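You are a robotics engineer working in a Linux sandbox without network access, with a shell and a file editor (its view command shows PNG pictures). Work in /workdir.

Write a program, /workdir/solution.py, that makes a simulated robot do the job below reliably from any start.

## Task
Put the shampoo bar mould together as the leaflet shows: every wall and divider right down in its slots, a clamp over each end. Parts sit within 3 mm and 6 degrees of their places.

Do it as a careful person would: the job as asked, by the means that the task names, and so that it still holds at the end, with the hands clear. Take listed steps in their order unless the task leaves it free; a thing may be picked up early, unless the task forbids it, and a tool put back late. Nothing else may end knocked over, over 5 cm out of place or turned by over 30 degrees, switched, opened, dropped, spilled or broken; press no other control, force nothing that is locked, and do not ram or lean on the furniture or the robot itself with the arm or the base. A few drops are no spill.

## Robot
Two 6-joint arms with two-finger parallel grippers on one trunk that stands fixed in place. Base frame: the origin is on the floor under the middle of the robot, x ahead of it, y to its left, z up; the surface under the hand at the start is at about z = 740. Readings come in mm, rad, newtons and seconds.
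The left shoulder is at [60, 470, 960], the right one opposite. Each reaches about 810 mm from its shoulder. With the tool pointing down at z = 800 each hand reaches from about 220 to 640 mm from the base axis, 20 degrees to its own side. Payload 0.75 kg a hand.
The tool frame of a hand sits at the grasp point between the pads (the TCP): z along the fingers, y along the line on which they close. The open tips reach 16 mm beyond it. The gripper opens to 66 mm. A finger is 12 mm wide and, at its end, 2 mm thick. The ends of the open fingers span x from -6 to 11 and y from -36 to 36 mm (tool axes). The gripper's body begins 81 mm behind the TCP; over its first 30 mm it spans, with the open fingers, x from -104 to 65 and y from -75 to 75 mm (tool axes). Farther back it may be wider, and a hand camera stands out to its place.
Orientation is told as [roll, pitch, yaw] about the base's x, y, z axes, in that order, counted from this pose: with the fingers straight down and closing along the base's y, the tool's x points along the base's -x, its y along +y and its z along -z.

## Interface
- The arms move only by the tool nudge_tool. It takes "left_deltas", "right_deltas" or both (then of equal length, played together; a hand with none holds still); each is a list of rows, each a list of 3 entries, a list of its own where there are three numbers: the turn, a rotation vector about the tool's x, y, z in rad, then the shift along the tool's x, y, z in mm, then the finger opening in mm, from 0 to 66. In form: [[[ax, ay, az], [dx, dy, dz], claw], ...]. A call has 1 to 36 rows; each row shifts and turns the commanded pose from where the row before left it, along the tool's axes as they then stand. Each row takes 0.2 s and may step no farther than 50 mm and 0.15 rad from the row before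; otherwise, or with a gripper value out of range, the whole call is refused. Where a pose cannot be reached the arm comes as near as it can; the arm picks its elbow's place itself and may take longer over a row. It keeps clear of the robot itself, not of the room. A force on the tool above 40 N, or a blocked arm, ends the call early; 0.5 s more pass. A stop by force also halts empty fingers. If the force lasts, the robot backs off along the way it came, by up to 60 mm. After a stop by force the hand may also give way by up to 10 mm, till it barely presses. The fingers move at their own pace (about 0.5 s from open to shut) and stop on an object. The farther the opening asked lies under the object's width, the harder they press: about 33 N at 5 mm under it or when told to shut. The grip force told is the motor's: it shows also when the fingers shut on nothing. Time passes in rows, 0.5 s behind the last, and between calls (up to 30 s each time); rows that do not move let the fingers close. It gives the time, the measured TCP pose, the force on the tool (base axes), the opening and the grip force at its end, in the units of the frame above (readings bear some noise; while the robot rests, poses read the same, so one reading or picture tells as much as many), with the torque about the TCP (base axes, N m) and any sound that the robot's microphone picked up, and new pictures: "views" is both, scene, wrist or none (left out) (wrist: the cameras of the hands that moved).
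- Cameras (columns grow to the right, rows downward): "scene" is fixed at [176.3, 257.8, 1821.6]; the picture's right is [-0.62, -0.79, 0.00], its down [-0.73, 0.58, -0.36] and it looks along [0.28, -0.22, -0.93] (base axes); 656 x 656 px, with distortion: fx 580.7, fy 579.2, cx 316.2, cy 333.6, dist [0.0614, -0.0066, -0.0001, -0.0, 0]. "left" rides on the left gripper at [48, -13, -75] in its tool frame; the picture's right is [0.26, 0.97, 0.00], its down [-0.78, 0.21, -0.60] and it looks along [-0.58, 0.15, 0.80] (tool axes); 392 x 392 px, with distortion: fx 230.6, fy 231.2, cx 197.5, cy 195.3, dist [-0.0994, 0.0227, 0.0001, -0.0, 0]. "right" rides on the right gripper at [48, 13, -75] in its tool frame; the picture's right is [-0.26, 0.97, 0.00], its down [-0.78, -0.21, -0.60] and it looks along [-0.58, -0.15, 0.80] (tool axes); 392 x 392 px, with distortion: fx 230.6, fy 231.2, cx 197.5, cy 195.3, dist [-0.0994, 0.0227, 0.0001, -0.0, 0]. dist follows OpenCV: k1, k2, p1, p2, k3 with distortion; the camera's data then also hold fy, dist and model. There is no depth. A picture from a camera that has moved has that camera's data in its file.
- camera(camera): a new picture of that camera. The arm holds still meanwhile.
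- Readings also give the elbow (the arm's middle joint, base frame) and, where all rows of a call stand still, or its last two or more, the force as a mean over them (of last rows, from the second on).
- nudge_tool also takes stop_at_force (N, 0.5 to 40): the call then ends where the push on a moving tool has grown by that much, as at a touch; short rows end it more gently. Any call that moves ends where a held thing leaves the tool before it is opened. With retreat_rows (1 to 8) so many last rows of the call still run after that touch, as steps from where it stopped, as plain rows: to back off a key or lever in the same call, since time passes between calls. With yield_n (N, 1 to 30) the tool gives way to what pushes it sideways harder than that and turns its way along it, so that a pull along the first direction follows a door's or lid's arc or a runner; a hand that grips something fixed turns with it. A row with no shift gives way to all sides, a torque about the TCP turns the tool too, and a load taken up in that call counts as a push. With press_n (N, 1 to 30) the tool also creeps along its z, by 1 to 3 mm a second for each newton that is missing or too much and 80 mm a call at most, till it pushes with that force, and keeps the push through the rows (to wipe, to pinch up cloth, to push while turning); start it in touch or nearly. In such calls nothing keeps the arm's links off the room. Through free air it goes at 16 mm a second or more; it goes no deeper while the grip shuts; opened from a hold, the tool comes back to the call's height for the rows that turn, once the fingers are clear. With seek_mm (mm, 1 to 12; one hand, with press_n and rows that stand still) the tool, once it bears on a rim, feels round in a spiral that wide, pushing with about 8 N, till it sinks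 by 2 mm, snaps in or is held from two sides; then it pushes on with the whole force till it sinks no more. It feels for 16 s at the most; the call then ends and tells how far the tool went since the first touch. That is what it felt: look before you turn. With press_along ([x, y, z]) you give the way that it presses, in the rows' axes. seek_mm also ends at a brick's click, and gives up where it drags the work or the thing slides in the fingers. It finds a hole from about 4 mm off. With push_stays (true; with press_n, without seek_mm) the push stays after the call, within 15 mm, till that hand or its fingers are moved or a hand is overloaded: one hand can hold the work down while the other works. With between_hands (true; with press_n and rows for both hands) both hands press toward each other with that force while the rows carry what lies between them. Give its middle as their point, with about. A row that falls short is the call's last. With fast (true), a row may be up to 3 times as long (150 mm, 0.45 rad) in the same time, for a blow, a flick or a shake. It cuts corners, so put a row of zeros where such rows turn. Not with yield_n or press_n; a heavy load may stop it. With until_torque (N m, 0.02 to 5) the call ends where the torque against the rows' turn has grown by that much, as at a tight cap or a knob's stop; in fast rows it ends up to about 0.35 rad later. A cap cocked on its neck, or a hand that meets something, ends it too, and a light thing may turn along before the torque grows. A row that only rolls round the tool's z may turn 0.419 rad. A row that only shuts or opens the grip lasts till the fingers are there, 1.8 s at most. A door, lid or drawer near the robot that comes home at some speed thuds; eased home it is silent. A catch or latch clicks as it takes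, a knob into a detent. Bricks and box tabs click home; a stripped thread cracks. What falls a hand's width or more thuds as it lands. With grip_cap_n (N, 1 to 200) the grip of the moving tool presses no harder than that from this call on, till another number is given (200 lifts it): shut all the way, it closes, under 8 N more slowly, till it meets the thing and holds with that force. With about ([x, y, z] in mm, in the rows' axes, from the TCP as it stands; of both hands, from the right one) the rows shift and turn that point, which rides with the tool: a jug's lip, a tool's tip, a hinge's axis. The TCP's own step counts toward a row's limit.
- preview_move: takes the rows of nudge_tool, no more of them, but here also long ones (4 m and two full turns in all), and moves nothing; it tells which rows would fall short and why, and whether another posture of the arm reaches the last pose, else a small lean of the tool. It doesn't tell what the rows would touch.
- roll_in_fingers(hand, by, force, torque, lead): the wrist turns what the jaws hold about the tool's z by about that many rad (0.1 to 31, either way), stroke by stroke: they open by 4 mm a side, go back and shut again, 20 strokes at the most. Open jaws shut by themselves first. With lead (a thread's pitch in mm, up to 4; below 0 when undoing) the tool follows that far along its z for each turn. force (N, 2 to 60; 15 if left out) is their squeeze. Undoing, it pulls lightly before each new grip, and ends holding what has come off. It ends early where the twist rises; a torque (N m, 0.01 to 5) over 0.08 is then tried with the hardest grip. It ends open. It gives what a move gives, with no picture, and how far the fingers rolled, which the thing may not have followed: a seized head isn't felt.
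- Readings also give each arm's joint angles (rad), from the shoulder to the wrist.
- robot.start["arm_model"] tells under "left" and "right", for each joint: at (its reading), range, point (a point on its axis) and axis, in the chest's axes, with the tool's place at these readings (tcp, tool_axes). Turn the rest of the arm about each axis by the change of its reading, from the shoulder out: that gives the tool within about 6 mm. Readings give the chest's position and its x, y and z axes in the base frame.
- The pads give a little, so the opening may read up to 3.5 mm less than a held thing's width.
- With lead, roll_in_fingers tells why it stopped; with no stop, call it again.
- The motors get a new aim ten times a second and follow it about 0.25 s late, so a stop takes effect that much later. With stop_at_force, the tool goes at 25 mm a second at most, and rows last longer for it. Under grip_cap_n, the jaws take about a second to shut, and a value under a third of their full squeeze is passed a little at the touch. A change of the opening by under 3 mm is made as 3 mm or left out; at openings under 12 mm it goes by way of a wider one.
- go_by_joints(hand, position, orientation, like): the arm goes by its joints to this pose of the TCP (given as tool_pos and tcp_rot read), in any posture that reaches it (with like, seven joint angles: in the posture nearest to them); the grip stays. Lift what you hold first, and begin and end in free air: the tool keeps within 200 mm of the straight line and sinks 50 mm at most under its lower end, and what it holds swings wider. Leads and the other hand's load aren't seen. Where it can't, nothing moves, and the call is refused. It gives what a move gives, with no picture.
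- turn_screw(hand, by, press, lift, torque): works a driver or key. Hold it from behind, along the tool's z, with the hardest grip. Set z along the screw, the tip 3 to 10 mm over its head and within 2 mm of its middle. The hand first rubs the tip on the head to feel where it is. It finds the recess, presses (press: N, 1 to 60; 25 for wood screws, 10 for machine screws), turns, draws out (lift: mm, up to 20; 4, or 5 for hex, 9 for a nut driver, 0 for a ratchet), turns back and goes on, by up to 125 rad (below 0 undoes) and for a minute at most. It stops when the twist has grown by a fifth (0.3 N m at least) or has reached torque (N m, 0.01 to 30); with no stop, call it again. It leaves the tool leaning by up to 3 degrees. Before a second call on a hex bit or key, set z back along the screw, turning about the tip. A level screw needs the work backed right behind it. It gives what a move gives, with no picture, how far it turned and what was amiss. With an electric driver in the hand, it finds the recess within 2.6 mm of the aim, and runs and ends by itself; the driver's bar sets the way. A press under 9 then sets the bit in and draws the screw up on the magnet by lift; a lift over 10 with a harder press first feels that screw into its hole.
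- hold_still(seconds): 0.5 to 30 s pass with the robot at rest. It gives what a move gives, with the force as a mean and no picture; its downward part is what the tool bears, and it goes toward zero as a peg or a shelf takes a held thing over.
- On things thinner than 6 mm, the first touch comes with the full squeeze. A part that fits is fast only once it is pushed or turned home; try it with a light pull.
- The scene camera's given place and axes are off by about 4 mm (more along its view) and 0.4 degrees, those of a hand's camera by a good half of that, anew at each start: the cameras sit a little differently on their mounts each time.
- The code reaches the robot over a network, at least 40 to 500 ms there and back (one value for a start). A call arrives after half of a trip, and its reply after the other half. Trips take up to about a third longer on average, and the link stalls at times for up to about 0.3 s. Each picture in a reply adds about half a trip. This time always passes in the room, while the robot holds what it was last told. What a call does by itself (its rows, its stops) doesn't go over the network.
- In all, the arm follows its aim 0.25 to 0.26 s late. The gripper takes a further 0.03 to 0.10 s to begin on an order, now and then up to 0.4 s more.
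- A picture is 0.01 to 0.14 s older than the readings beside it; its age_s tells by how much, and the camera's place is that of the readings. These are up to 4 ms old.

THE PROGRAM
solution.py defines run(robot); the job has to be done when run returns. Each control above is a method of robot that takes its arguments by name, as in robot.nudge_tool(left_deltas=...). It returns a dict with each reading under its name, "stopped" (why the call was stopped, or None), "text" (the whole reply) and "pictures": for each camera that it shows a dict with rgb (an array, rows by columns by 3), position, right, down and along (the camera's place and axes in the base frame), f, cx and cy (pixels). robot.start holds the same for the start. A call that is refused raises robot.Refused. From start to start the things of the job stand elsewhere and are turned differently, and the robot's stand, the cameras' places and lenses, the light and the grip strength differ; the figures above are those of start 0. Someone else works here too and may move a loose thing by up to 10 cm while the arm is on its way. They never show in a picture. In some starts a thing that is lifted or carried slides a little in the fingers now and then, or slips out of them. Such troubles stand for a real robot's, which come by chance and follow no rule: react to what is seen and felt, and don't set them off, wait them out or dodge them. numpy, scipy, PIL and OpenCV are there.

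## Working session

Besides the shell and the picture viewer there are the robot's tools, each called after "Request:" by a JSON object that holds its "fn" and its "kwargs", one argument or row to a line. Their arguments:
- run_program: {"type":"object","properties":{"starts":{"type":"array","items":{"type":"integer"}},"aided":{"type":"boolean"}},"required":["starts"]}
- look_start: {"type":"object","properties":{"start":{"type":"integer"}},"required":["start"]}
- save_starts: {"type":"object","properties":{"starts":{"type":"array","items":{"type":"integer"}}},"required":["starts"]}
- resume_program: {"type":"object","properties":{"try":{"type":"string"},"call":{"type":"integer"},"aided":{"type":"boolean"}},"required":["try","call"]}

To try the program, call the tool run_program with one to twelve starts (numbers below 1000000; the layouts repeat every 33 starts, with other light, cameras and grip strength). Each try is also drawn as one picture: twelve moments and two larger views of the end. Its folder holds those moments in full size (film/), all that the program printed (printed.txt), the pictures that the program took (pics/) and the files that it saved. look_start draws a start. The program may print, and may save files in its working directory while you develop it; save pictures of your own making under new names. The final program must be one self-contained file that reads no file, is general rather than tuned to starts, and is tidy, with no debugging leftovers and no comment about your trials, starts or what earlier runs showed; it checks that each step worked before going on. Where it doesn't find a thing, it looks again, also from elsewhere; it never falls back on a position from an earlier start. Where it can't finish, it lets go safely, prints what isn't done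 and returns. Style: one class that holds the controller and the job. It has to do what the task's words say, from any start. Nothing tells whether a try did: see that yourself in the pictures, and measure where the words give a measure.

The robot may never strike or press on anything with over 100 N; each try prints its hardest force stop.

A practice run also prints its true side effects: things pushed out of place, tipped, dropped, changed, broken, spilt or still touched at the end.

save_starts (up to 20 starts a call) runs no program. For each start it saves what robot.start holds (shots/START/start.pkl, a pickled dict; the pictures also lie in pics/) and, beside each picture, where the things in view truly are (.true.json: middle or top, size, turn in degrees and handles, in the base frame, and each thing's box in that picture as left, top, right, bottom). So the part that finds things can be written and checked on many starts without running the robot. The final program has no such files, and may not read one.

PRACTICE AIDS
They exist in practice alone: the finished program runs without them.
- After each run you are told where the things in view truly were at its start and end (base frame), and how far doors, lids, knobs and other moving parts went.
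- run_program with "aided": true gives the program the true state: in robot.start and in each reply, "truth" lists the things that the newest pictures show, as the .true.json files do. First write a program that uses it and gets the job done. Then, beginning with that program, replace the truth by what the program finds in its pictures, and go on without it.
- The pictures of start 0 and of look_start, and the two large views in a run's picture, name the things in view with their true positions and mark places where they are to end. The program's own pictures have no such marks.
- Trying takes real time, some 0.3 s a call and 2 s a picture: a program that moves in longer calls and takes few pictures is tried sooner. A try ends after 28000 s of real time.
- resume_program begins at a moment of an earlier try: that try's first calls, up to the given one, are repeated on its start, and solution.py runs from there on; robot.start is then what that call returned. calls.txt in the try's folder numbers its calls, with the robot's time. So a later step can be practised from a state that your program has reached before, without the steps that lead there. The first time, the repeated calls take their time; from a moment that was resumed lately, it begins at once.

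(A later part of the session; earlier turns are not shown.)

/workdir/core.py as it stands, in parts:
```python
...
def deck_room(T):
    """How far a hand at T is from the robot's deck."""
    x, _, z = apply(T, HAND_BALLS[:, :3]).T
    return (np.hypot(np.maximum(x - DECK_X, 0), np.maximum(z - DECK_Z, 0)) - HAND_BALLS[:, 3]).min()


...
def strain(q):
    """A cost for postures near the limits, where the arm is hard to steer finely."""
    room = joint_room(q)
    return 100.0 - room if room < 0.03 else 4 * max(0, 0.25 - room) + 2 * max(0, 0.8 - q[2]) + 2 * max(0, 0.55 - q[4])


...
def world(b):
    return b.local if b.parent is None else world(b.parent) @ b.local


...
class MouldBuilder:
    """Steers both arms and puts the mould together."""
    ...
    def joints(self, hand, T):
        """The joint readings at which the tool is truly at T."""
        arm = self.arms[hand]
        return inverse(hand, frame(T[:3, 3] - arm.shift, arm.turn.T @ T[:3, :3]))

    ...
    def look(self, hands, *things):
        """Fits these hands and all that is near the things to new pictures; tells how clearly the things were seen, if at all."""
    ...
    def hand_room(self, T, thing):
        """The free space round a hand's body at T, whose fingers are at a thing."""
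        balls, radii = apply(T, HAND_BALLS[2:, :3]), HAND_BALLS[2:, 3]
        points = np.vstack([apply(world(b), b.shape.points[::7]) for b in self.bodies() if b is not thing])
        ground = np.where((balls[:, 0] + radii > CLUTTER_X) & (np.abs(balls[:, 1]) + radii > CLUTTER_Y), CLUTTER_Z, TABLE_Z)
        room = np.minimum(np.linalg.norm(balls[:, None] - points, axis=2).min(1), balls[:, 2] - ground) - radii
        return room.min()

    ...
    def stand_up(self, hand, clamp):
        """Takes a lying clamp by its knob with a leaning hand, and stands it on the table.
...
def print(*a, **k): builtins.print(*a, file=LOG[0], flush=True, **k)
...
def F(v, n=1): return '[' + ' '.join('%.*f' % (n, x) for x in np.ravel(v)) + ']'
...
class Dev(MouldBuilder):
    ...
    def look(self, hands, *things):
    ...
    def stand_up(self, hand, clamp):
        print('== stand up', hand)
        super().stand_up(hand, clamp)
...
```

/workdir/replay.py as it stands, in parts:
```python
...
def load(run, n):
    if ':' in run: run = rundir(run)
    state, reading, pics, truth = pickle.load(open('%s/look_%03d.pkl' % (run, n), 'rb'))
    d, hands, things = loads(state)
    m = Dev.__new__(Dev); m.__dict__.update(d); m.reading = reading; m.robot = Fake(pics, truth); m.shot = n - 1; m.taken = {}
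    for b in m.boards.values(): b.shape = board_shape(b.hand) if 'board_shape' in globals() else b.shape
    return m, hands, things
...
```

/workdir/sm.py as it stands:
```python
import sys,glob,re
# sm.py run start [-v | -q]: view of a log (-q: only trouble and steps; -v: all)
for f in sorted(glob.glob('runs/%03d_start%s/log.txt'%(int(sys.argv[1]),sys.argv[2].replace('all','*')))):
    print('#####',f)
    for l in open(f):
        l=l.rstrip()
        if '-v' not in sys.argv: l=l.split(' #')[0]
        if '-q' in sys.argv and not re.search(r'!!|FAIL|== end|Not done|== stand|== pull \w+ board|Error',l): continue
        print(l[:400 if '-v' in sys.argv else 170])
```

```bash
cd /workdir && python sm.py 21 3 -v | sed -n '/== pick right end/,$p' | grep -E 'plan|NOT IN|  in|down|sits' | head -14 | cut -c1-150;  python sm.py 21 3 -v | grep -B1 'NOT IN1 end' | head -2 | grep -oE 'right jump.*'; echo; python sm.py 21 19 | sed -n '/== pull/,$p' | head -32 | cut -c1-130
```

```text
  plan cost 1.06 tilt 2 lean 0 tips [14 0 6] w 9.1 # q [0.82 0.94 0.90 0.02 1.30 0.21]
  !! NOT IN1 end near [-1.0 0.5 49.1] far [-1.0 0.9 50.4] F [-14 -12 0] # slip [-0.4 2.1 -0.7 -1.2 -0.3 0.1]
  !! NOT IN1 end near [-0.8 0.5 48.5] far [-0.8 0.2 49.5] F [-14 -14 -0] # slip [-0.4 2.0 -0.6 -1.3 -0.3 0.2]
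  !! NOT IN1 end near [-0.7 1.0 49.2] far [-0.7 0.4 50.5] F [-13 -13 -1] # slip [-0.6 1.9 -0.5 -1.3 -0.2 0.3]
  !! NOT IN1 end near [-1.7 0.5 48.7] far [-1.7 0.5 49.9] F [-13 -13 -1] # slip [-0.5 2.0 -0.6 -1.3 -0.1 0.2]
  !! NOT IN1 end near [-1.3 0.9 51.8] far [-1.3 1.0 52.9] F [-13 -13 -2] # slip [-0.6 2.0 -0.5 -1.2 -0.0 0.3]
  !! NOT IN1 end near [-2.6 1.8 51.6] far [-2.6 1.6 53.8] F [-13 -12 -2] # slip [-0.4 2.0 -0.7 -1.2 -0.1 0.3]
  in1 end  near [-0.8 0.2 46.9] far [-0.8 -0.3 47.2] F [-14 -14 -0] # slip [-0.5 1.9 -0.5 -1.3 0.0 0.3]
  down 10s near [-0.7 0.4 0.9] far [-0.7 0.1 1.2] F [-6 -6 2] # slip [-0.5 1.9 -0.5 -1.3 0.0 0.3]
  sits [1.1 0.1 0.2 1.1 -0.3 0.2]
  plan cost 2.24 tilt 6 lean -18 tips [26 -0 6] w 9.0 # q [1.24 0.88 1.06 -0.19 0.97 0.75]
  in1 end  near [3.0 -0.8 43.0] far [3.0 -0.9 42.8] F [-5 -17 -0] # slip [0.4 -2.8 7.0 -0.2 0.4 0.3]
  down 8s  near [-0.0 -0.2 -0.2] far [0.0 0.2 0.7] F [-3 -8 5] # slip [0.4 -2.8 7.0 -0.2 0.4 0.3]
  sits [0.2 0.3 0.1 0.1 -0.2 -1.0]
right jump [-0.1 0.1 0.2] [-0.0 -0.0 -0.1] q [0.81 0.87 0.87 0.02 1.40 0.22]

== pull left base [481.6 -23.3] -19 -> [360.0 -0.0] -54 room [48 44 39 33 33 32 35 60]
    L17 base 0.95 abs [-6.1 -14.6] yaw -18 true 161
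    L18 base 0.97 abs [-6.1 -14.6] yaw -18 true 161
  !! SETBACK the base is not in the fingers t 103.3 L 18 l w 0.0 z 773 r w 66.0 z 974
== pull left base [484.9 -18.6] -18 -> [360.0 -0.0] -54 room [46 44 42 40 41 36 41 60]
    L19 base 0.98 abs [-6.1 -14.6] yaw -18 true 161
    L20 base 0.93 abs [-6.1 -14.5] yaw -18 true 161
    L21 base 0.97 abs [-6.9 -12.3] yaw -17 true 161
    L22 base 0.96 abs [-10.3 -11.4] yaw -17 true 161
  !! stop left [494 48 778] t 128.9 e tool; the commanded pose is now the measured one []
    L23 base 0.96 abs [-22.4 -7.8] yaw -18 true 161
    L24 base 0.93 abs [-31.2 -5.8] yaw -18 true 161
    L25 base 0.95 abs [-48.6 0.6] yaw -18 true 161
    L26 base 0.82 abs [-59.3 4.5] yaw -19 true 161
    L27 base 0.81 abs [-77.3 11.4] yaw -18 true 161
    L28 base 0.71 abs [-90.3 16.4] yaw -18 true 161
    L29 base 0.73 abs [-89.2 15.5] yaw -18 true 161
    L30 base 0.68 abs [-90.9 16.1] yaw -18 true 161
    L31 base 0.87 abs [-92.4 14.4] yaw -19 true 161
   now [395.6 11.4] -19
== pick left side [525 279 780] t 156.9
    L32 base 0.69 abs [-91.9 14.5] yaw -19 true 161
    L33 side 0.95 abs [5.5 4.8 0.0] dyaw 3 tilt 0
  plan cost 0.10 tilt 0 lean -18 tips [0 0 12] w 11.2
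    L34 base 0.73 abs [-91.8 14.5] yaw -19 true 161
    L35 side 0.77 rel [-93.5 -1.3 2.2]
    L36 side 0.70 rel [-94.6 -2.9 0.1]
    L37 side 0.68 rel [-94.4 -3.0 4.6]
    L38 side 0.68 rel [-93.8 -0.8 2.5]
  !! NOT IN2 side near [-1.5 0.2 14.6] far [-1.5 2.6 13.4] F [7 -8 -3]
    L39 side 0.68 rel [-93.5 -1.6 -0.1]
    L40 side 0.66 rel [-93.6 -0.5 1.4]
```

```bash
cd /workdir && python sm.py 21 18 -v | sed -n '/== stand up/,$p' | head -12 | sed 's/#.*jump/#/' | cut -c1-170; python sm.py 21 1 -v | sed -n '/== stand up/,$p' | head -9 | sed 's/#.*jump/#/' | cut -c1-170; python sm.py 21 10 -v | sed -n '/L52/,/L59/p' | sed 's/#.*right jump/#/' | cut -c1-170;  python sm.py 21 19 | head -4; python replay.py 21:19 1cz 21:10 54lz 54rz | cut -c1-100
```

```text
== stand up left
    L108 clamp 0.85 abs [-1.1 2.0 2.0] dyaw 1 tilt 90 # [-0.3 1.2 0.5] [-0.4 0.5 -0.0] q [0.19 0.24 1.88 0.08 0.97 -0.05]
    L109 clamp 0.92 abs [-1.1 2.0 1.8] dyaw 1 tilt 90 # [0.5 1.4 7.7] [-0.1 -0.8 -1.4] q [0.16 0.40 1.77 0.08 0.97 -2.51]
  !! stop left [287 258 758] t 776.2 ): the force on the tool passed its limit at 57 N  []
    L110 clamp 0.91 abs [-8.2 -1.4 1.5] dyaw -3 tilt 90 # [4.5 2.4 1.1] [0.5 -0.0 -0.0] q [0.74 0.02 2.20 0.07 0.91 -0.01]
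    L111 clamp 0.86 abs [-7.8 -1.5 1.5] dyaw -2 tilt 90 # [-10.0 7.1 -3.0] [-3.2 0.1 0.9] q [0.15 0.29 2.32 0.97 0.91 0.71]
    L112 clamp 0.95 abs [-2.7 -1.6 -3.0] dyaw -4 tilt 0 # [2.7 -0.8 0.3] [0.1 -0.3 -0.6] q [0.73 0.03 2.16 0.07 0.89 0.01]
== pick left clamp [285 245 760] t 831.9
    L113 base 0.93 abs [-21.9 -9.3] yaw -46 true -42 # [2.3 9.0 1.5] [-0.1 -0.1 -0.3] q [1.14 -0.04 1.93 0.12 0.64 -0.14]
    L114 clamp 0.91 abs [-3.0 -2.0 -3.0] dyaw -4 tilt 0 # [2.4 1.2 -2.5] [-0.9 0.3 -1.1] q [0.70 -0.08 2.49 0.16 0.50 -0.20]
  plan cost 0.19 tilt 0 lean -12 tips [0 0 8] w 13.2 # q [1.10 0.59 1.49 -0.16 1.14 2.07]
    L115 base 0.92 abs [-21.3 -9.1] yaw -46 true -42 # [-4.1 2.0 0.2] [-0.0 0.5 0.8] q [1.11 -0.09 2.20 0.36 0.28 -0.40]
== stand up right
    L78 clamp 0.90 abs [5.9 -0.2 -0.7] dyaw 1 tilt 90 # [3.1 -2.6 -0.7] [0.3 -0.1 -0.6] q [0.50 0.08 2.11 -0.06 0.90 0.08]
    L79 clamp 0.91 abs [5.7 -0.3 -0.6] dyaw 1 tilt 90 # [0.9 -0.2 -0.4] [0.0 0.3 -0.2] q [0.49 0.19 2.17 -0.06 0.77 0.15]
    L80 clamp 0.95 abs [5.4 4.3 -0.7] dyaw 0 tilt 90 # [2.4 2.2 -1.6] [-0.5 -0.4 -1.3] q [0.76 0.07 2.12 -0.06 0.90 0.08]
    L81 clamp 0.83 abs [5.2 4.4 -0.6] dyaw 0 tilt 90 # [7.1 4.3 3.2] [-1.0 -1.7 -1.0] q [0.26 0.29 2.23 0.84 0.88 0.83]
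    L82 clamp 0.88 abs [5.3 3.8 -0.5] dyaw -0 tilt 0 # [-0.3 0.5 1.7] [-0.2 0.1 0.1] q [0.76 0.06 2.12 -0.05 0.91 0.06]
== pick right clamp [329 -239 763] t 777.1
    L83 base 0.97 abs [6.6 5.0] yaw -61 true 120 # [-1.6 3.3 0.7] [0.2 -0.1 -0.7] q [1.07 0.20 1.89 -0.10 0.31 0.19]
    L84 clamp 0.89 abs [5.0 2.7 -0.5] dyaw -0 tilt 0 # [0.5 -5.4 1.1] [-0.5 -0.4 -0.2] q [0.86 -0.02 2.42 -0.38 0.50 0.80]
    L52 end 0.86 rel [-2.3 -0.6 0.5] # [-0.3 -0.0 0.0] [0.3 0.0 0.1] q [1.34 0.88 0.94 -0.44 1.02 1.10]
    L53 end 0.89 rel [-3.0 -0.7 -0.0] # [0.4 0.1 -0.4] [0.1 0.1 0.1] q [1.34 0.90 0.91 -0.44 1.04 1.10]
  in2 end  near [0.4 -1.0 45.8] far [0.4 -0.9 46.2] F [5 19 -3] # slip [-0.1 -1.7 4.6 0.1 0.3 0.7]
  down 19s near [-3.1 -2.1 5.6] far [-3.1 -2.4 6.3] F [-6 -23 8] # slip [-0.1 -1.7 4.6 0.1 0.3 0.7]
    L54 end 0.83 rel [-7.5 -0.8 0.1] # [0.5 -0.4 0.5] [-0.1 0.1 0.0] q [1.34 0.93 0.88 -0.44 1.04 1.09]
  !! sits not [-5.1 -0.9 1.3 -5.2 -0.8 -0.7]
  !! SETBACK the end wall does not sit right down t 428.7 L 54 l w 66.0 z 944 r w 23.8 z 840
== pick right end [311 151 789] t 433.8
    L55 end 0.82 rel [-7.8 -0.7 0.5] # [-0.7 -1.6 -0.9] [0.9 0.2 0.3] q [1.33 0.88 0.79 -0.23 1.26 0.94]
  plan cost 1.94 tilt 0 lean -18 tips [26 -0 6] w 8.8 # q [1.29 1.12 0.55 -0.22 1.29 0.90]
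    L56 end 0.82 rel [-2.2 -0.5 0.2] # [0.9 -0.9 0.1] [0.4 0.3 -0.1] q [1.30 1.06 0.36 -0.26 1.47 0.88]
    L57 end 0.80 rel [-2.5 0.7 -0.3] # [0.1 -0.0 -0.1] [-0.0 -0.3 -0.1] q [1.30 1.07 0.36 -0.28 1.42 0.90]
  !! stop right [285 160 921] t 476.5 ): the force on the tool passed its limit at 40 N  []
    L58 end 0.89 rel [-3.5 0.1 -0.6] # [-0.1 0.5 0.8] [-0.1 -0.4 -0.0] q [1.31 1.05 0.36 -0.27 1.37 0.92]
  !! NOT IN1 end near [-16.8 -26.2 108.4] far [-15.6 -23.6 124.3] F [3 10 2] # slip [7.0 -1.0 -0.4 0.3 -0.7 0.2]
  !! stop right [286 157 1041] t 481.7 None [': joint 3 at its end (1 is at the shoulder); short by 9.0 mm and 0.017 rad)']
  !! stop right [290 154 1074] t 483.5 None [': joint 3 at its end (1 is at the shoulder); short by 9.0 mm and 0.017 rad)']
    L59 FAIL end 0.00 rel [-3.4 2.3 -2.6] # [0.0 0.0 0.0] [0.0 0.0 0.0] q [1.29 0.82 0.36 -0.25 1.34 0.94]
##### runs/021_start19/log.txt
    C1 scene base [0.37 0.30] abs [74.4 254.3] yaw -91 true 161
    C2 left base [0.48 0.37] abs [108.7 247.4] yaw -88 true 161
    C3 left base [0.47 0.47] abs [97.7 269.7] yaw -89 true 161
    C1 scene base [0.37 0.30] abs [74.4 254.3] yaw -91 true 161 
    L54 end 0.83 rel [-7.5 -0.8 0.1] # base 308/325 side 228/248 side 218/242 *end 158/185 end 19/34
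    L54 end 0.83 rel [-7.5 -0.8 0.1] # base 308/325 side 228/248 side 218/242 *end 158/185 end 19/34
```

View /workdir/v/m.png

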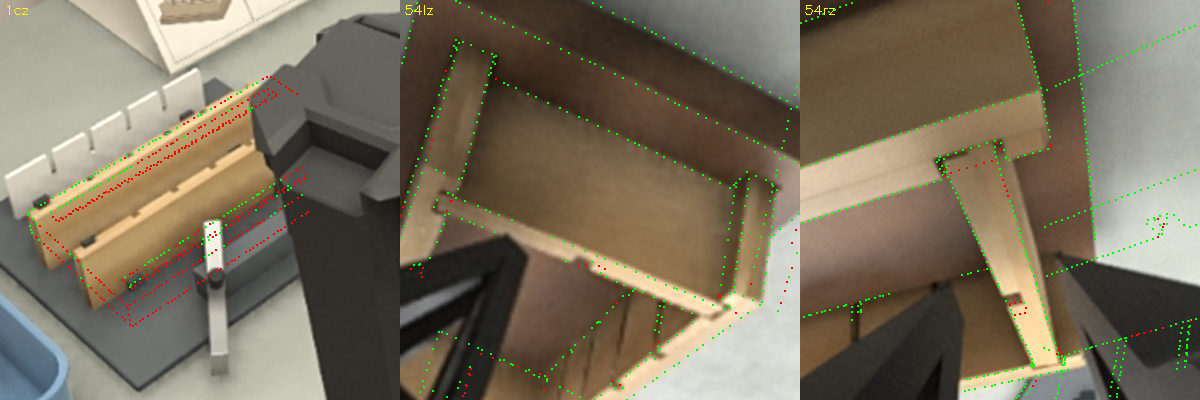

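```bash
cd /workdir && cat > t8.py <<'E'
from replay import *
m,hands,things=load('21:18',108); m.look(hands,*things); clamp=things[0]; hand='left'
def show(tag,T): print(tag,'tool x',F(T[:3,0],2),'z',F(T[:3,2],2),F(T[:3,3]),'q',F(m.joints(hand,T),2),'strain %.1f room %.0f deck %.0f'%(strain(m.joints(hand,T)),m.hand_room(T,clamp),deck_room(T)))
def carry(hand,part,grip,goal):
    show('take',world(part)@grip); show('put',goal@grip); part.local=goal
m.carry=carry; m.inspect=lambda *a:None
MouldBuilder.stand_up(m,hand,clamp)
E
python t8.py | cut -c1-150; awk '$2>750 && $2<782' runs/021_start18/calls.txt | tr '\n' ';' | sed 's/ s nudge_tool//g'
```

```text
    L108 clamp 0.85 abs [-1.1 2.0 2.0] dyaw 1 tilt 90 # board 326/416 *clamp 222/256 0.1s left jump [-0.3 1.2 0.5] [-0.4 0.5 -0.0] q [0.19 0.24 1.88 0
take tool x [0.86 0.50 0.01] z [0.01 -0.00 -1.00] [469.3 388.9 770.2] q [0.17 0.55 1.83 0.08 0.74 -2.49] strain 0.0 room -0 deck 167
put tool x [0.38 0.92 0.00] z [0.00 0.00 -1.00] [296.0 254.5 759.0] q [0.71 0.38 2.25 0.10 0.48 -1.32] strain 0.1 room 56 deck 20
take tool x [-0.30 -0.74 0.61] z [-0.23 -0.56 -0.80] [299.2 262.3 759.4] q [0.30 0.52 2.29 1.15 0.78 0.46] strain 0.0 room 15 deck 45
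put tool x [0.43 0.43 -0.80] z [-0.56 -0.56 -0.61] [298.7 248.7 787.2] q [0.28 0.65 2.02 0.90 1.22 -2.73] strain 0.0 room 38 deck 64
484 753.2;485 755.0;486 755.0 s camera;487 756.6;488 758.8;489 760.4;490 761.8;491 763.8;492 768.0;493 770.4;494 771.4;495 772.4;496 773.4;497 774.4;498 775.4;499 776.2;500 778.4;
```

```bash
cd /workdir && wc -l src/* && cat src/g_job*
```

```text
   72 src/a_geom.py
   97 src/b_arm.py
  155 src/c_parts.py
  272 src/d_vis.py
  196 src/e_motion.py
  219 src/f_find.py
  435 src/g_job.py
  135 src/z_dev.py
 1581 total
    # ------------------------------------------------------------ making room

    def room_round(self, thing, T):
        """The free space on the bench round a thing, if it stood at T."""
        others = [b for b in self.bodies() if b.parent is None and b is not thing]
        outline = np.vstack([apply(inv(T) @ world(b), b.shape.points[::5]) for b in others] + [np.full(3, 1e3)])
        beyond = np.abs(outline[:, :2]) - thing.shape.boxes[:, 1, :2].max(0)
        return (np.linalg.norm(np.maximum(beyond, 0), axis=1) + np.minimum(beyond.max(1), 0)).min()

    def hand_room(self, T, thing):
        """The free space round a hand's body at T, whose fingers are at a thing."""
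        balls, radii = apply(T, HAND_BALLS[2:, :3]), HAND_BALLS[2:, 3]
        points = np.vstack([apply(world(b), b.shape.points[::7]) for b in self.bodies() if b is not thing])
        ground = np.where((balls[:, 0] + radii > CLUTTER_X) & (np.abs(balls[:, 1]) + radii > CLUTTER_Y), CLUTTER_Z, TABLE_Z)
        room = np.minimum(np.linalg.norm(balls[:, None] - points, axis=2).min(1), balls[:, 2] - ground) - radii
        return room.min()

    def arm_cost(self, hand, T):
        """How awkward it is for an arm to have its tool at T."""
        return strain(self.joints(hand, T)) + 0.2 * max(0, 15 - deck_room(T))

    def work_cost(self, hand, T, thing):
        """How awkward it is for a hand to be at T with its fingers at a thing."""
        return self.arm_cost(hand, T) + 0.3 * max(0, 12 - self.hand_room(T, thing))

    def free_place(self, hand, thing, cost):
        """The pose on the open table near a hand that has room round it for a thing and the least further cost."""
        places = [flat(x, y * SIDE[hand], TABLE_Z, yaw) for x in range(290, 400, 25) for y in range(170, 440, 35)
                  for yaw in np.arange(0, 2 * np.pi, np.pi / 8)]
        places = sorted(((self.room_round(thing, T), T) for T in places), key=lambda p: -p[0])[:len(places) // 2]
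        return min(places, key=lambda p: cost(p[1]) + 0.08 * max(0, 40 - p[0]) + 0.003 * abs(p[1][1, 3]))[1]

    def pull(self, hand, thing, grip, width, route):
        """Grips the base or a board, or a part that stands on it, and slides it along a route."""
        arm = self.arms[hand]
        arm.claw = 66.0
        self.travel(hand, self.within_reach(hand, shifted(world(thing) @ grip, (0, 0, 120))))
        self.confirm(hand, thing)
        self.glide(hand, shifted(world(thing) @ grip, (0, 0, 55)), step=15)
        self.confirm(hand, thing)
        rim = width == RIM_WIDTH
        arm.claw = width + (8 if rim else 24)
        self.settle(hand, shifted(world(thing) @ grip, (0, 0, 14)), within=0.9)
        self.slide(hand, (0, 0, -14))
        require(abs(self.set_claw(hand, 0.0) - width + 0.5) < 2.5, f'the {thing.name} is not in the fingers')
        grip, lead = inv(world(thing)) @ self.pose(hand), np.zeros(6)
        # The arm and the grip give, so the hand leads by as much as the thing is seen to trail.
        for k, T in enumerate(route + route[-1:] * 2):
            if k >= len(route) and pose_distance(T, world(thing)) < 22:
                break
            goal, held = T @ grip, inv(self.pose(hand)) @ world(thing)
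            self.glide(hand, frame(goal[:3, 3] + lead[:3], rot(lead[3:]) @ goal[:3, :3]), step=6, free=False)
            thing.local, thing.doubt = self.rested(thing, self.pose(hand) @ held), 5.0
            self.confirm(hand, thing)
            miss = np.r_[(goal - world(thing) @ grip)[:2, 3], 0, 0, 0, wrap(yaw_of(T) - yaw_of(world(thing)))]
            lead = np.clip(lead + 0.7 * miss, *np.outer((-1, 1), (35, 35, 0, 0, 0, 0.35 if rim else 0.1)))
        self.glide(hand, blend(self.pose(hand), world(thing) @ grip, 0.7), free=False)
        self.set_claw(hand, width + (7 if rim else 14))
        self.lift(hand, 50)
        arm.claw, thing.doubt = 66.0, 5.0
        self.lift(hand, 70, step=20)
        self.confirm(hand, thing)

    def draw_board_near(self, hand, limit):
        """Pulls a board toward the robot, if a part on it would have to tilt beyond the limit to be reached."""
        board, start = self.boards[hand], world(self.boards[hand])
        parts, toward = self.group(board)[1:], (shoulder(hand) - start[:3, 3]) * [1, 0.3, 0]
        for way in range(0, 160, 10):
            board.local = goal = shifted(start, way * toward / np.linalg.norm(toward))
            most = EASY_TILT if way else limit
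            if all(any(self.tilt_to_take(hand, p, grip) <= most for grip, _ in self.grips(p.kind)[::-1]) for p in parts):
                break
        board.local = start
        if way:
            grips = [(p.home @ flat(0, 0, 0, flip) @ hold((offset * (p.kind.length / 2 - 12), 0, 20 - p.kind.height / 2), lean), p)
                     for p in parts for flip in (0, np.pi) for offset in (-1, 0, 1) for lean in (0, 0.2, 0.4)]
            grip, part = min(grips, key=lambda g: 0.02 * abs(apply(g[0], (0, 0, FINGER_TIP))[0]) + 0.01 * g[0][1, 3]
                             + max(strain(self.joints(hand, T @ g[0])) for T in (start, goal)))
            self.pull(hand, board, grip, part.kind.thick, [blend(start, goal, k / 3) for k in (1, 2, 3)])
            board.drawn += (world(board) - start)[:3, 3]
            for clamp in self.parts:
                clamp.found = clamp.found and not (clamp.parent is None and clamp.hand == hand)
            self.survey()

    def put_board_back(self, hand):
        """Slides a board that has been drawn near back to its place, by its block."""
        board = self.boards[hand]
        if np.linalg.norm(board.drawn) > 30:
            self.survey()
            start = world(board)
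            goal = shifted(start, -board.drawn)
            grip = min((flat(0, BLOCK_AT, 0, flip) @ hold((0, 0, 18), lean) for flip in (0, np.pi) for lean in (0, 0.2)),
                       key=lambda g: max(strain(self.joints(hand, T @ g)) for T in (start, goal)))
            self.pull(hand, board, grip, BLOCK_WIDTH, [blend(start, goal, k / 3) for k in (1, 2, 3)])
            board.drawn += (world(board) - start)[:3, 3]

    def base_route(self, goal):
        """Poses that take the base to the goal with the most room to spare."""
        start = world(self.base)
        turn, routes = wrap(yaw_of(goal) - yaw_of(start)), []
        for early, aside, part in itertools.product((0, 0.25, 0.5, 0.75), (-30, -15, 0, 15, 30), (0, 0.3, 0.7, 1)):
            x, y = (start[:2, 3] * (1 - early) + goal[:2, 3] * early) + (0, aside)
            middle = flat(x, y, TABLE_Z, yaw_of(start) + part * turn)
            route = [blend(A, B, k / 4) for A, B in ((start, middle), (middle, goal)) for k in range(1, 5)]
            room = min(15, *[self.room_round(self.base, T) for T in route])
            routes.append((room - 0.05 * (pose_distance(start, middle) + pose_distance(middle, goal)), route))
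        return max(routes, key=lambda r: r[0])[1]

    def draw_base_near(self):
        """Slides the base, by a rim or by a side wall that stands in it, to where both arms work well."""
        base, walls = self.base, [p for p in self.group(self.base)[1:] if p.kind is SIDE_WALL]
        x, y = base.local[:2, 3]
        if 310 < x < 410 and -60 < y < 100 and abs(wrap(yaw_of(base.local) - WORK_YAW)) < 0.22:
            return
        places = [flat(x, y, TABLE_Z, WORK_YAW + yaw) for x in (360, 375, 390) for y in range(-40, 90, 10) for yaw in (-0.05, 0.05)]
        goal = min(places, key=lambda T: 0.25 * T[0, 3] + 0.15 * abs(T[1, 3]) - min(self.room_round(base, T), 35))
        handles = [(p.local[1, 3], 52, SIDE_WALL.thick) for p in walls] or [(s * RIM_AT, 17, RIM_WIDTH) for s in (-1, 1)]
        options = [(abs(lean - 0.2) + 0.006 * offset + 0.3 * (hand == 'right'), hand, width,
                    frame((0, y, 0), (0, 0, np.pi * (hand == 'right'))) @ hold((-offset, 0, z), lean))
                   for hand in HANDS if self.arms[hand].held is None for y, z, width in handles
                   for offset in (0, 40, 80) for lean in (0.1, 0.2, 0.3, 0.45, 0.6)]
        _, hand, width, grip = min(options, key=lambda o: o[0] + max(self.arm_cost(o[1], T @ o[3]) for T in (base.local, goal)))
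        self.park(OTHER[hand])
        self.pull(hand, base, grip, width, self.base_route(goal))

    # ------------------------------------------------------------ taking a part

    @staticmethod
    def grips(kind):
        """The tool's poses on a part, each with a cost."""
        return [(flat(0, 0, 0, flip) @ hold((-offset, 0, kind.height / 2 - kind.grip), lean),
                 1.2 * abs(lean - 0.3) + 0.008 * abs(offset - 10) + 0.5 * (lean < 0))
                for flip in (0, np.pi) for lean in np.radians(range(-24, 37, 6)) for offset in kind.offsets]

    def tilted(self, hand, part, tilt):
        """A part's pose when it is tilted on its lower edge toward the arm's shoulder."""
        T = upright(part)
        return T @ turned(part.kind.foot, (tilt * np.sign(T[:3, 1] @ (T[:3, 3] - shoulder(hand))), 0, 0))

    def tilt_to_take(self, hand, part, grip):
        """How far a part has to tilt in its holder for the arm to reach this grip on it."""
        for tilt in np.linspace(0, MOST_TILT, 16):
            q = self.joints(hand, self.tilted(hand, part, tilt) @ grip)
            if abs(q[5]) > 2.8:
                break
            if joint_room(q) > 0:
                return tilt
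        return np.inf

    def seat_cost(self, hand, kind, grip):
        """How awkward it is to bring a part home with the tool at this pose on the base."""
        cost = max(self.arm_cost(hand, shifted(world(self.base) @ grip, (0, 0, z))) for z in (0, kind.depth + 15))
        pads = np.mgrid[-9:15:2, -1:2:2, -14:18:5].reshape(3, -1).T * [1, kind.thick / 2 + 2.5, 1]
        return cost + 100 * (cost > 50 or any(inside(p.shape.boxes, apply(inv(p.home) @ grip, pads)).any()
                                              for p in self.parts if self.fitted(p)))

    def plan(self, hand, part, seats):
        """The easiest way to take a part from where it stands to one of these poses on the base."""
        kind, options = part.kind, []
        for grip, cost in self.grips(kind):
            strains = [self.seat_cost(hand, kind, seat @ grip) for seat in seats]
            tilt = self.tilt_to_take(hand, part, grip) if min(strains) < 50 else np.inf
            if tilt < np.inf:
                options.append(NS(cost=cost + min(strains) + 14 * tilt + 200 * max(0, tilt - 0.12), grip=grip, tilt=tilt,
                                  seat=seats[np.argmin(strains)], near_end=np.sign(grip[0, 0])))
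        return min(options, key=lambda o: o.cost, default=NS(cost=np.inf))

    def hover(self, hand, goal, height=65):
        """Goes to where the camera sees the whole of what is to be gripped at the goal."""
        self.arms[hand].claw = 66.0
        self.travel(hand, self.within_reach(hand, shifted(goal, (0, 0, height) + 35 * goal[:3, 0] * [1, 1, 0])))

    def grasp(self, hand, part, goal, opening, supposed):
        """Closes the fingers at the goal on a part, which they bring into the supposed pose, and lifts it."""
        arm, rise = self.arms[hand], 32 + part.kind.depth * (part.parent is self.base)
        arm.claw = min(66.0, opening)
        self.glide(hand, goal @ frame((0, 0, -32)), step=12)
        self.settle(hand, goal, goal[:3, 2], within=1.2, tries=3)
        self.set_claw(hand, 0.0)
        require(self.grips_well(hand, part), f'the {part.name} is not in the fingers')
        missed = untwist(inv(goal) @ self.pose(hand)) * [1, 0, 1, 0, 1, 0]
        self.lift(hand, rise, step=6)
        require(self.grips_well(hand, part), f'the {part.name} has slipped out of the fingers')
        part.parent, part.local, part.home, arm.held = arm.tool, inv(goal @ twist(missed)) @ supposed, None, part

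    def grips_well(self, hand, part):
        return max(1.2, part.kind.thick - 4.5) < self.reading[hand + '_width'] < part.kind.thick + 2.5

    def pick(self, hand, part, seats):
        """Takes a part, while the other hand goes to watch the place for it."""
        kind, plan = part.kind, None
        for _ in range(4):
            last, plan = plan, self.plan(hand, part, seats)
            require(plan.cost < np.inf, f'the {part.name} is out of reach')
            taken = self.tilted(hand, part, plan.tilt)
            if last and pose_distance(taken @ plan.grip, self.pose(hand)) < 150:
                break
            self.hover(hand, taken @ plan.grip)
            self.post_watcher(OTHER[hand], part, plan)
            self.confirm(hand, part)
        lean = abs(untwist(inv(taken) @ world(part))[3])
        opening = kind.thick + (14 if part.parent is self.base else 22 + 2 * kind.height * lean)
        self.arms[hand].plan = plan
        self.grasp(hand, part, taken @ plan.grip, opening, taken)

    def post_watcher(self, hand, part, plan):
        seat = world(self.base) @ plan.seat
        watch = self.watch_pose(hand, apply(seat, part.kind.foot + (0, 0, part.kind.depth)),
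                                [shifted(seat @ plan.grip, (0, 0, z)) for z in (0, 45, 90)])
        if pose_distance(watch, self.pose(hand)) > 25:
            self.arms[hand].claw = 66.0
            self.travel(hand, watch)
            self.confirm(hand, self.base)

    def stand_up(self, hand, clamp):
        """Takes a lying clamp by its knob with a leaning hand, and stands it on the table.

        If there is no room for that, an upright hand first lays it where there is.
        """
        def easiest(T, grips):
            return min(((self.work_cost(hand, T @ grip, clamp), grip) for grip in grips), key=lambda g: g[0])

        self.inspect(hand, clamp)
        up = np.sign(world(clamp)[2, 1])
        grips = [frame((0, up * (6 * np.sin(lean) - 4), 9.7 + 6 * np.cos(lean)), np.array([(0, 0, -side), (-side * up, 0, 0), (0, up, 0)]).T)
                 @ hold((0, 0, 0), side * lean) for side, lean in ((1, 0.87), (-1, 0.65), (1, 0), (-1, 0))]
        if easiest(world(clamp), grips[:2])[0] > 2:
            grip, lying = easiest(world(clamp), grips[2:])[1], frame((0, 0, 7), (up * np.pi / 2, 0, 0))
            place = self.free_place(hand, clamp, lambda T: easiest(T @ lying, [grip])[0] + easiest(T @ lying, grips[:2])[0])
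            self.carry(hand, clamp, grip, place @ lying)
        (cost, grip), standing = easiest(world(clamp), grips[:2]), frame(-CLAMP.foot)
        require(cost < 5, 'there is no room to stand the clamp up')
        self.carry(hand, clamp, grip, self.free_place(hand, clamp, lambda T: easiest(T @ standing, [grip])[0]) @ standing)
        require(not lies_flat(world(clamp)), 'the clamp does not stand')

    def inspect(self, hand, part):
        self.arms[hand].claw = 66.0
        self.travel(hand, self.view_pose(hand, world(part)[:3, 3], 190))
        self.confirm(hand, part)

    def carry(self, hand, part, grip, goal):
        """Takes a part that lies on the bench to another pose there."""
        self.travel(hand, self.within_reach(hand, shifted(world(part) @ grip @ frame((0, 0, -45)), (0, 0, 25))))
        self.confirm(hand, part)
        self.grasp(hand, part, world(part) @ grip, 40, world(part))
        self.put_down(hand, goal)
        self.inspect(hand, part)

    def put_down(self, hand, goal):
        """Lowers the held part onto the table until it bears, and lets it go."""
        arm = self.arms[hand]
        part = arm.held
        self.travel(hand, shifted(goal @ inv(part.local), (0, 0, 14)))
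        for _ in range(8):
            height = self.pose(hand)[2, 3]
            self.slide(hand, (0, 0, -4))
            if height - self.pose(hand)[2, 3] < 1.5 and world(part)[2, 3] < goal[2, 3] + 8:
                break
        self.set_claw(hand, 40.0)
        attach(part, None)
        part.local, part.found, part.doubt, arm.held = self.rested(part, part.local), True, 5.0, None
        self.glide(hand, shifted(self.pose(hand) @ frame((0, 0, -20)), (0, 0, 25)), free=False)

    # ------------------------------------------------------------ putting a part in

    def watch(self, hand, part, doubt):
        """Looks with both hands at a held part and at the base."""
        part.doubt = doubt
        require(self.grips_well(hand, part), f'the {part.name} has slipped out of the fingers')
        if not self.look([OTHER[hand], hand], part, self.base):
            self.confirm(OTHER[hand], self.base)
            raise RuntimeError(f'the {part.name} is not seen in the fingers')

    def aim(self, part, seat):
        """The seat in the room, shifted and turned as the walls that take the part's ends stand."""
        mouths, moves = apply(seat, part.kind.corners + (0, 0, part.kind.depth - 3)), np.zeros((2, 3))
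        for wall in self.group(self.base)[1:]:
            if wall.home is not None and wall.kind.thick > 5:
                near = inside(wall.shape.boxes + [[-7], [7]], apply(inv(wall.home), mouths))
                moves[near] = (apply(wall.local @ inv(wall.home), mouths) - mouths)[near] @ seat[:3, :3]
        return world(self.base) @ seat @ flat(*moves.mean(0)[:2], 0, (moves[1, 1] - moves[0, 1]) / part.kind.length)

    def misses(self, part, seat):
        """How far a part's two lower corners are from their places, along it, across it and up."""
        return apply(inv(world(self.base) @ seat) @ world(part), part.kind.corners) - part.kind.corners

    def entry(self, part, plan, rise, dither=(0, 0)):
        """The tool's pose with the part's first corner rise mm above the slots, on the slanted way into them."""
        kind, end = part.kind, plan.near_end
        lead = kind.leads[0] - rise * (kind.leads[1] - kind.leads[0]) / STAGGER
        tilt = turned(kind.foot + (end * kind.length / 2, 0, 0), (0, end * STAGGER / kind.length, 0))
        return self.aim(part, plan.seat) @ frame((end * lead + dither[0], dither[1], kind.depth + rise)) @ tilt @ inv(part.local)

    def enter(self, hand, part, plan, dither):
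        """Leads a held part's lower corners into their slots one after the other, and tells whether both are in."""
        self.settle(hand, self.entry(part, plan, 10, dither), within=1.2, tries=2)
        self.watch(hand, part, 0.4)
        way = (self.entry(part, plan, -STAGGER) - self.entry(part, plan, 4))[:3, 3]
        self.settle(hand, self.entry(part, plan, 4, dither), way / 10, apply(part.local, part.kind.corners))
        self.slide(hand, 1.1 * way)
        kind, end = part.kind, plan.near_end
        for lead, sweep in SWEEPS:
            level = self.aim(part, plan.seat) @ frame((end * lead * kind.leads[1], 0, kind.depth - 6))
            self.glide(hand, *[level @ turned(kind.corners[int(end > 0)], (0, 0, aside / kind.length)) @ inv(part.local)
                               for aside in sweep], step=1.5, free=False)
            self.watch(hand, part, 1.0)
            misses = self.misses(part, plan.seat)
            entered = misses[:, 2] < kind.depth - 2.5
            if np.abs(misses[:, :2]).max() > 5 or entered[0] == entered[1]:
                break
        return entered.all() and np.abs(misses[:, :2]).max() < 5

    def lower(self, hand, part, plan):
        """Lets a held part down its slots, moving it about where it catches."""
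        wiggles, wiggle, height = iter(WIGGLES), (0, 0), self.misses(part, plan.seat)[:, 2].mean()
        while wiggle:
            before, goal = height, max(height - 13, -3)
            self.glide(hand, self.aim(part, plan.seat) @ frame((*wiggle, goal)) @ inv(part.local), step=4, free=False)
            height = min(before, self.misses(part, plan.seat)[:, 2].mean())
            if height < 1.5:
                break
            wiggle = next(wiggles, None) if before - height < 0.4 * (before - goal) else (0, 0)

    def sits_well(self, part, seat):
        misses = self.misses(part, seat)
        return np.abs(misses).max() < 2.7 and misses[:, 2].mean() < 2 and np.linalg.norm(untwist(inv(seat) @ part.local)[3:]) < 0.09

    def insert(self, hand, part):
        """Puts the held part into its place, lets go, and checks that it sits right down."""
        arm = self.arms[hand]
        plan = arm.plan
        self.post_watcher(OTHER[hand], part, plan)
        over = self.entry(part, plan, 10)
        self.travel(hand, shifted(over, (0, 0, max(15, TRAVEL_Z - 20 - over[2, 3]))))
        self.watch(hand, part, 2.0)
        for dither in DITHERS:
            if self.enter(hand, part, plan, dither):
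                break
            self.lift(hand, 26)
        else:
            raise RuntimeError(f'the {part.name} does not go into its slots')
        self.lower(hand, part, plan)
        self.set_claw(hand, part.kind.thick + 14)
        attach(part, self.base)
        arm.held = None
        self.lift(hand, 35)
        self.check_seat(hand, part, plan.seat)

    def check_seat(self, hand, part, seat):
        """Looks whether a part that has been let go sits right down. It may have dropped into its place on its own."""
        sights = []
        for T in (part.local, seat):
            part.local, part.doubt = T, 3.0
            sights.append((self.look([OTHER[hand], hand], part, self.base), part.local))
            if sights[-1][0] > 0.7:
                break
        clarity, part.local = max(sights, key=lambda s: s[0])
        require(clarity and self.sits_well(part, seat), f'the {part.name} does not sit right down')
        part.local, part.home = seat @ twist(untwist(inv(seat) @ part.local) * [1, 1, 0, 1, 0, 1]), seat

    # ------------------------------------------------------------ the job

    def fitted(self, part):
        return part.parent is self.base and part.home is not None

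    def choose(self, hand, kind, seats):
        """The part to fit next: one that is under way, else the one that leaves the easiest work."""
        waiting = [p for p in self.parts if p.kind is kind and p.hand == hand and not self.fitted(p)]
        begun = [p for p in waiting if p.parent is self.base or p is self.arms[hand].held]
        if begun or len(waiting) == 1:
            return (begun or waiting)[0]
        last = [s for _, k, s in STEPS if k is kind][-1]
        costs = [self.plan(hand, p, seats).cost + (self.plan(hand, waiting[p is waiting[0]], last).cost if len(waiting) == 2 else 0)
                 for p in waiting]
        return waiting[np.argmin(costs)]

    def make_room(self):
        self.survey()
        for hand in HANDS:
            self.draw_board_near(hand, FAIR_TILT)

    def fit_part(self, hand, kind, seats):
        self.survey()
        if self.arms[hand].held is None:
            self.draw_board_near(hand, MOST_TILT)
        self.draw_base_near()
        part = self.choose(hand, kind, seats)
        if self.arms[hand].held is None and lies_flat(world(part)):
            self.stand_up(hand, part)
        if self.arms[hand].held is None:
            self.pick(hand, part, seats)
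        self.insert(hand, part)

    def draw_back(self, hand):
        """Frees a hand after a setback and raises it, with its part if it still has one."""
        arm = self.arms[hand]
        if arm.held is not None and not self.grips_well(hand, arm.held):
            arm.held.parent, arm.held.found, arm.held = None, False, None
        if arm.held is None and arm.claw == 0:
            self.set_claw(hand, self.reading[hand + '_width'] + 10)
        self.lift(hand, max(0, TRAVEL_Z - self.pose(hand)[2, 3]))

    def persist(self, step, *arguments):
        """Tries a step until it has worked, and gives the last setback if it never does."""
        for _ in range(TRIES):
            try:
                return step(*arguments)
            except (RuntimeError, self.robot.Refused) as setback:
                complaint = str(setback)
                for hand in HANDS:
                    self.draw_back(hand)
        return complaint

    def clear_away(self, hand):
        """Puts down what a hand still holds, and leaves the hand clear of the bench."""
        part = self.arms[hand].held
        if part is not None:
            standing = frame(-part.kind.foot)
            place = self.free_place(hand, part, lambda T: self.work_cost(hand, T @ standing @ inv(part.local), part))
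            self.put_down(hand, place @ standing)
        self.park(hand)

    def build(self):
        self.persist(self.make_room)
        for number, step in enumerate(STEPS):
            complaint = self.persist(self.fit_part, *step)
            if complaint:
                print(f'Not done, as {complaint}:', ', '.join(kind.name for _, kind, _ in STEPS[number:]))
                break
        for step, hand in itertools.product((self.clear_away, self.put_board_back, self.park), HANDS):
            self.persist(step, hand)


def run(robot):
    MouldBuilder(robot).build()
```

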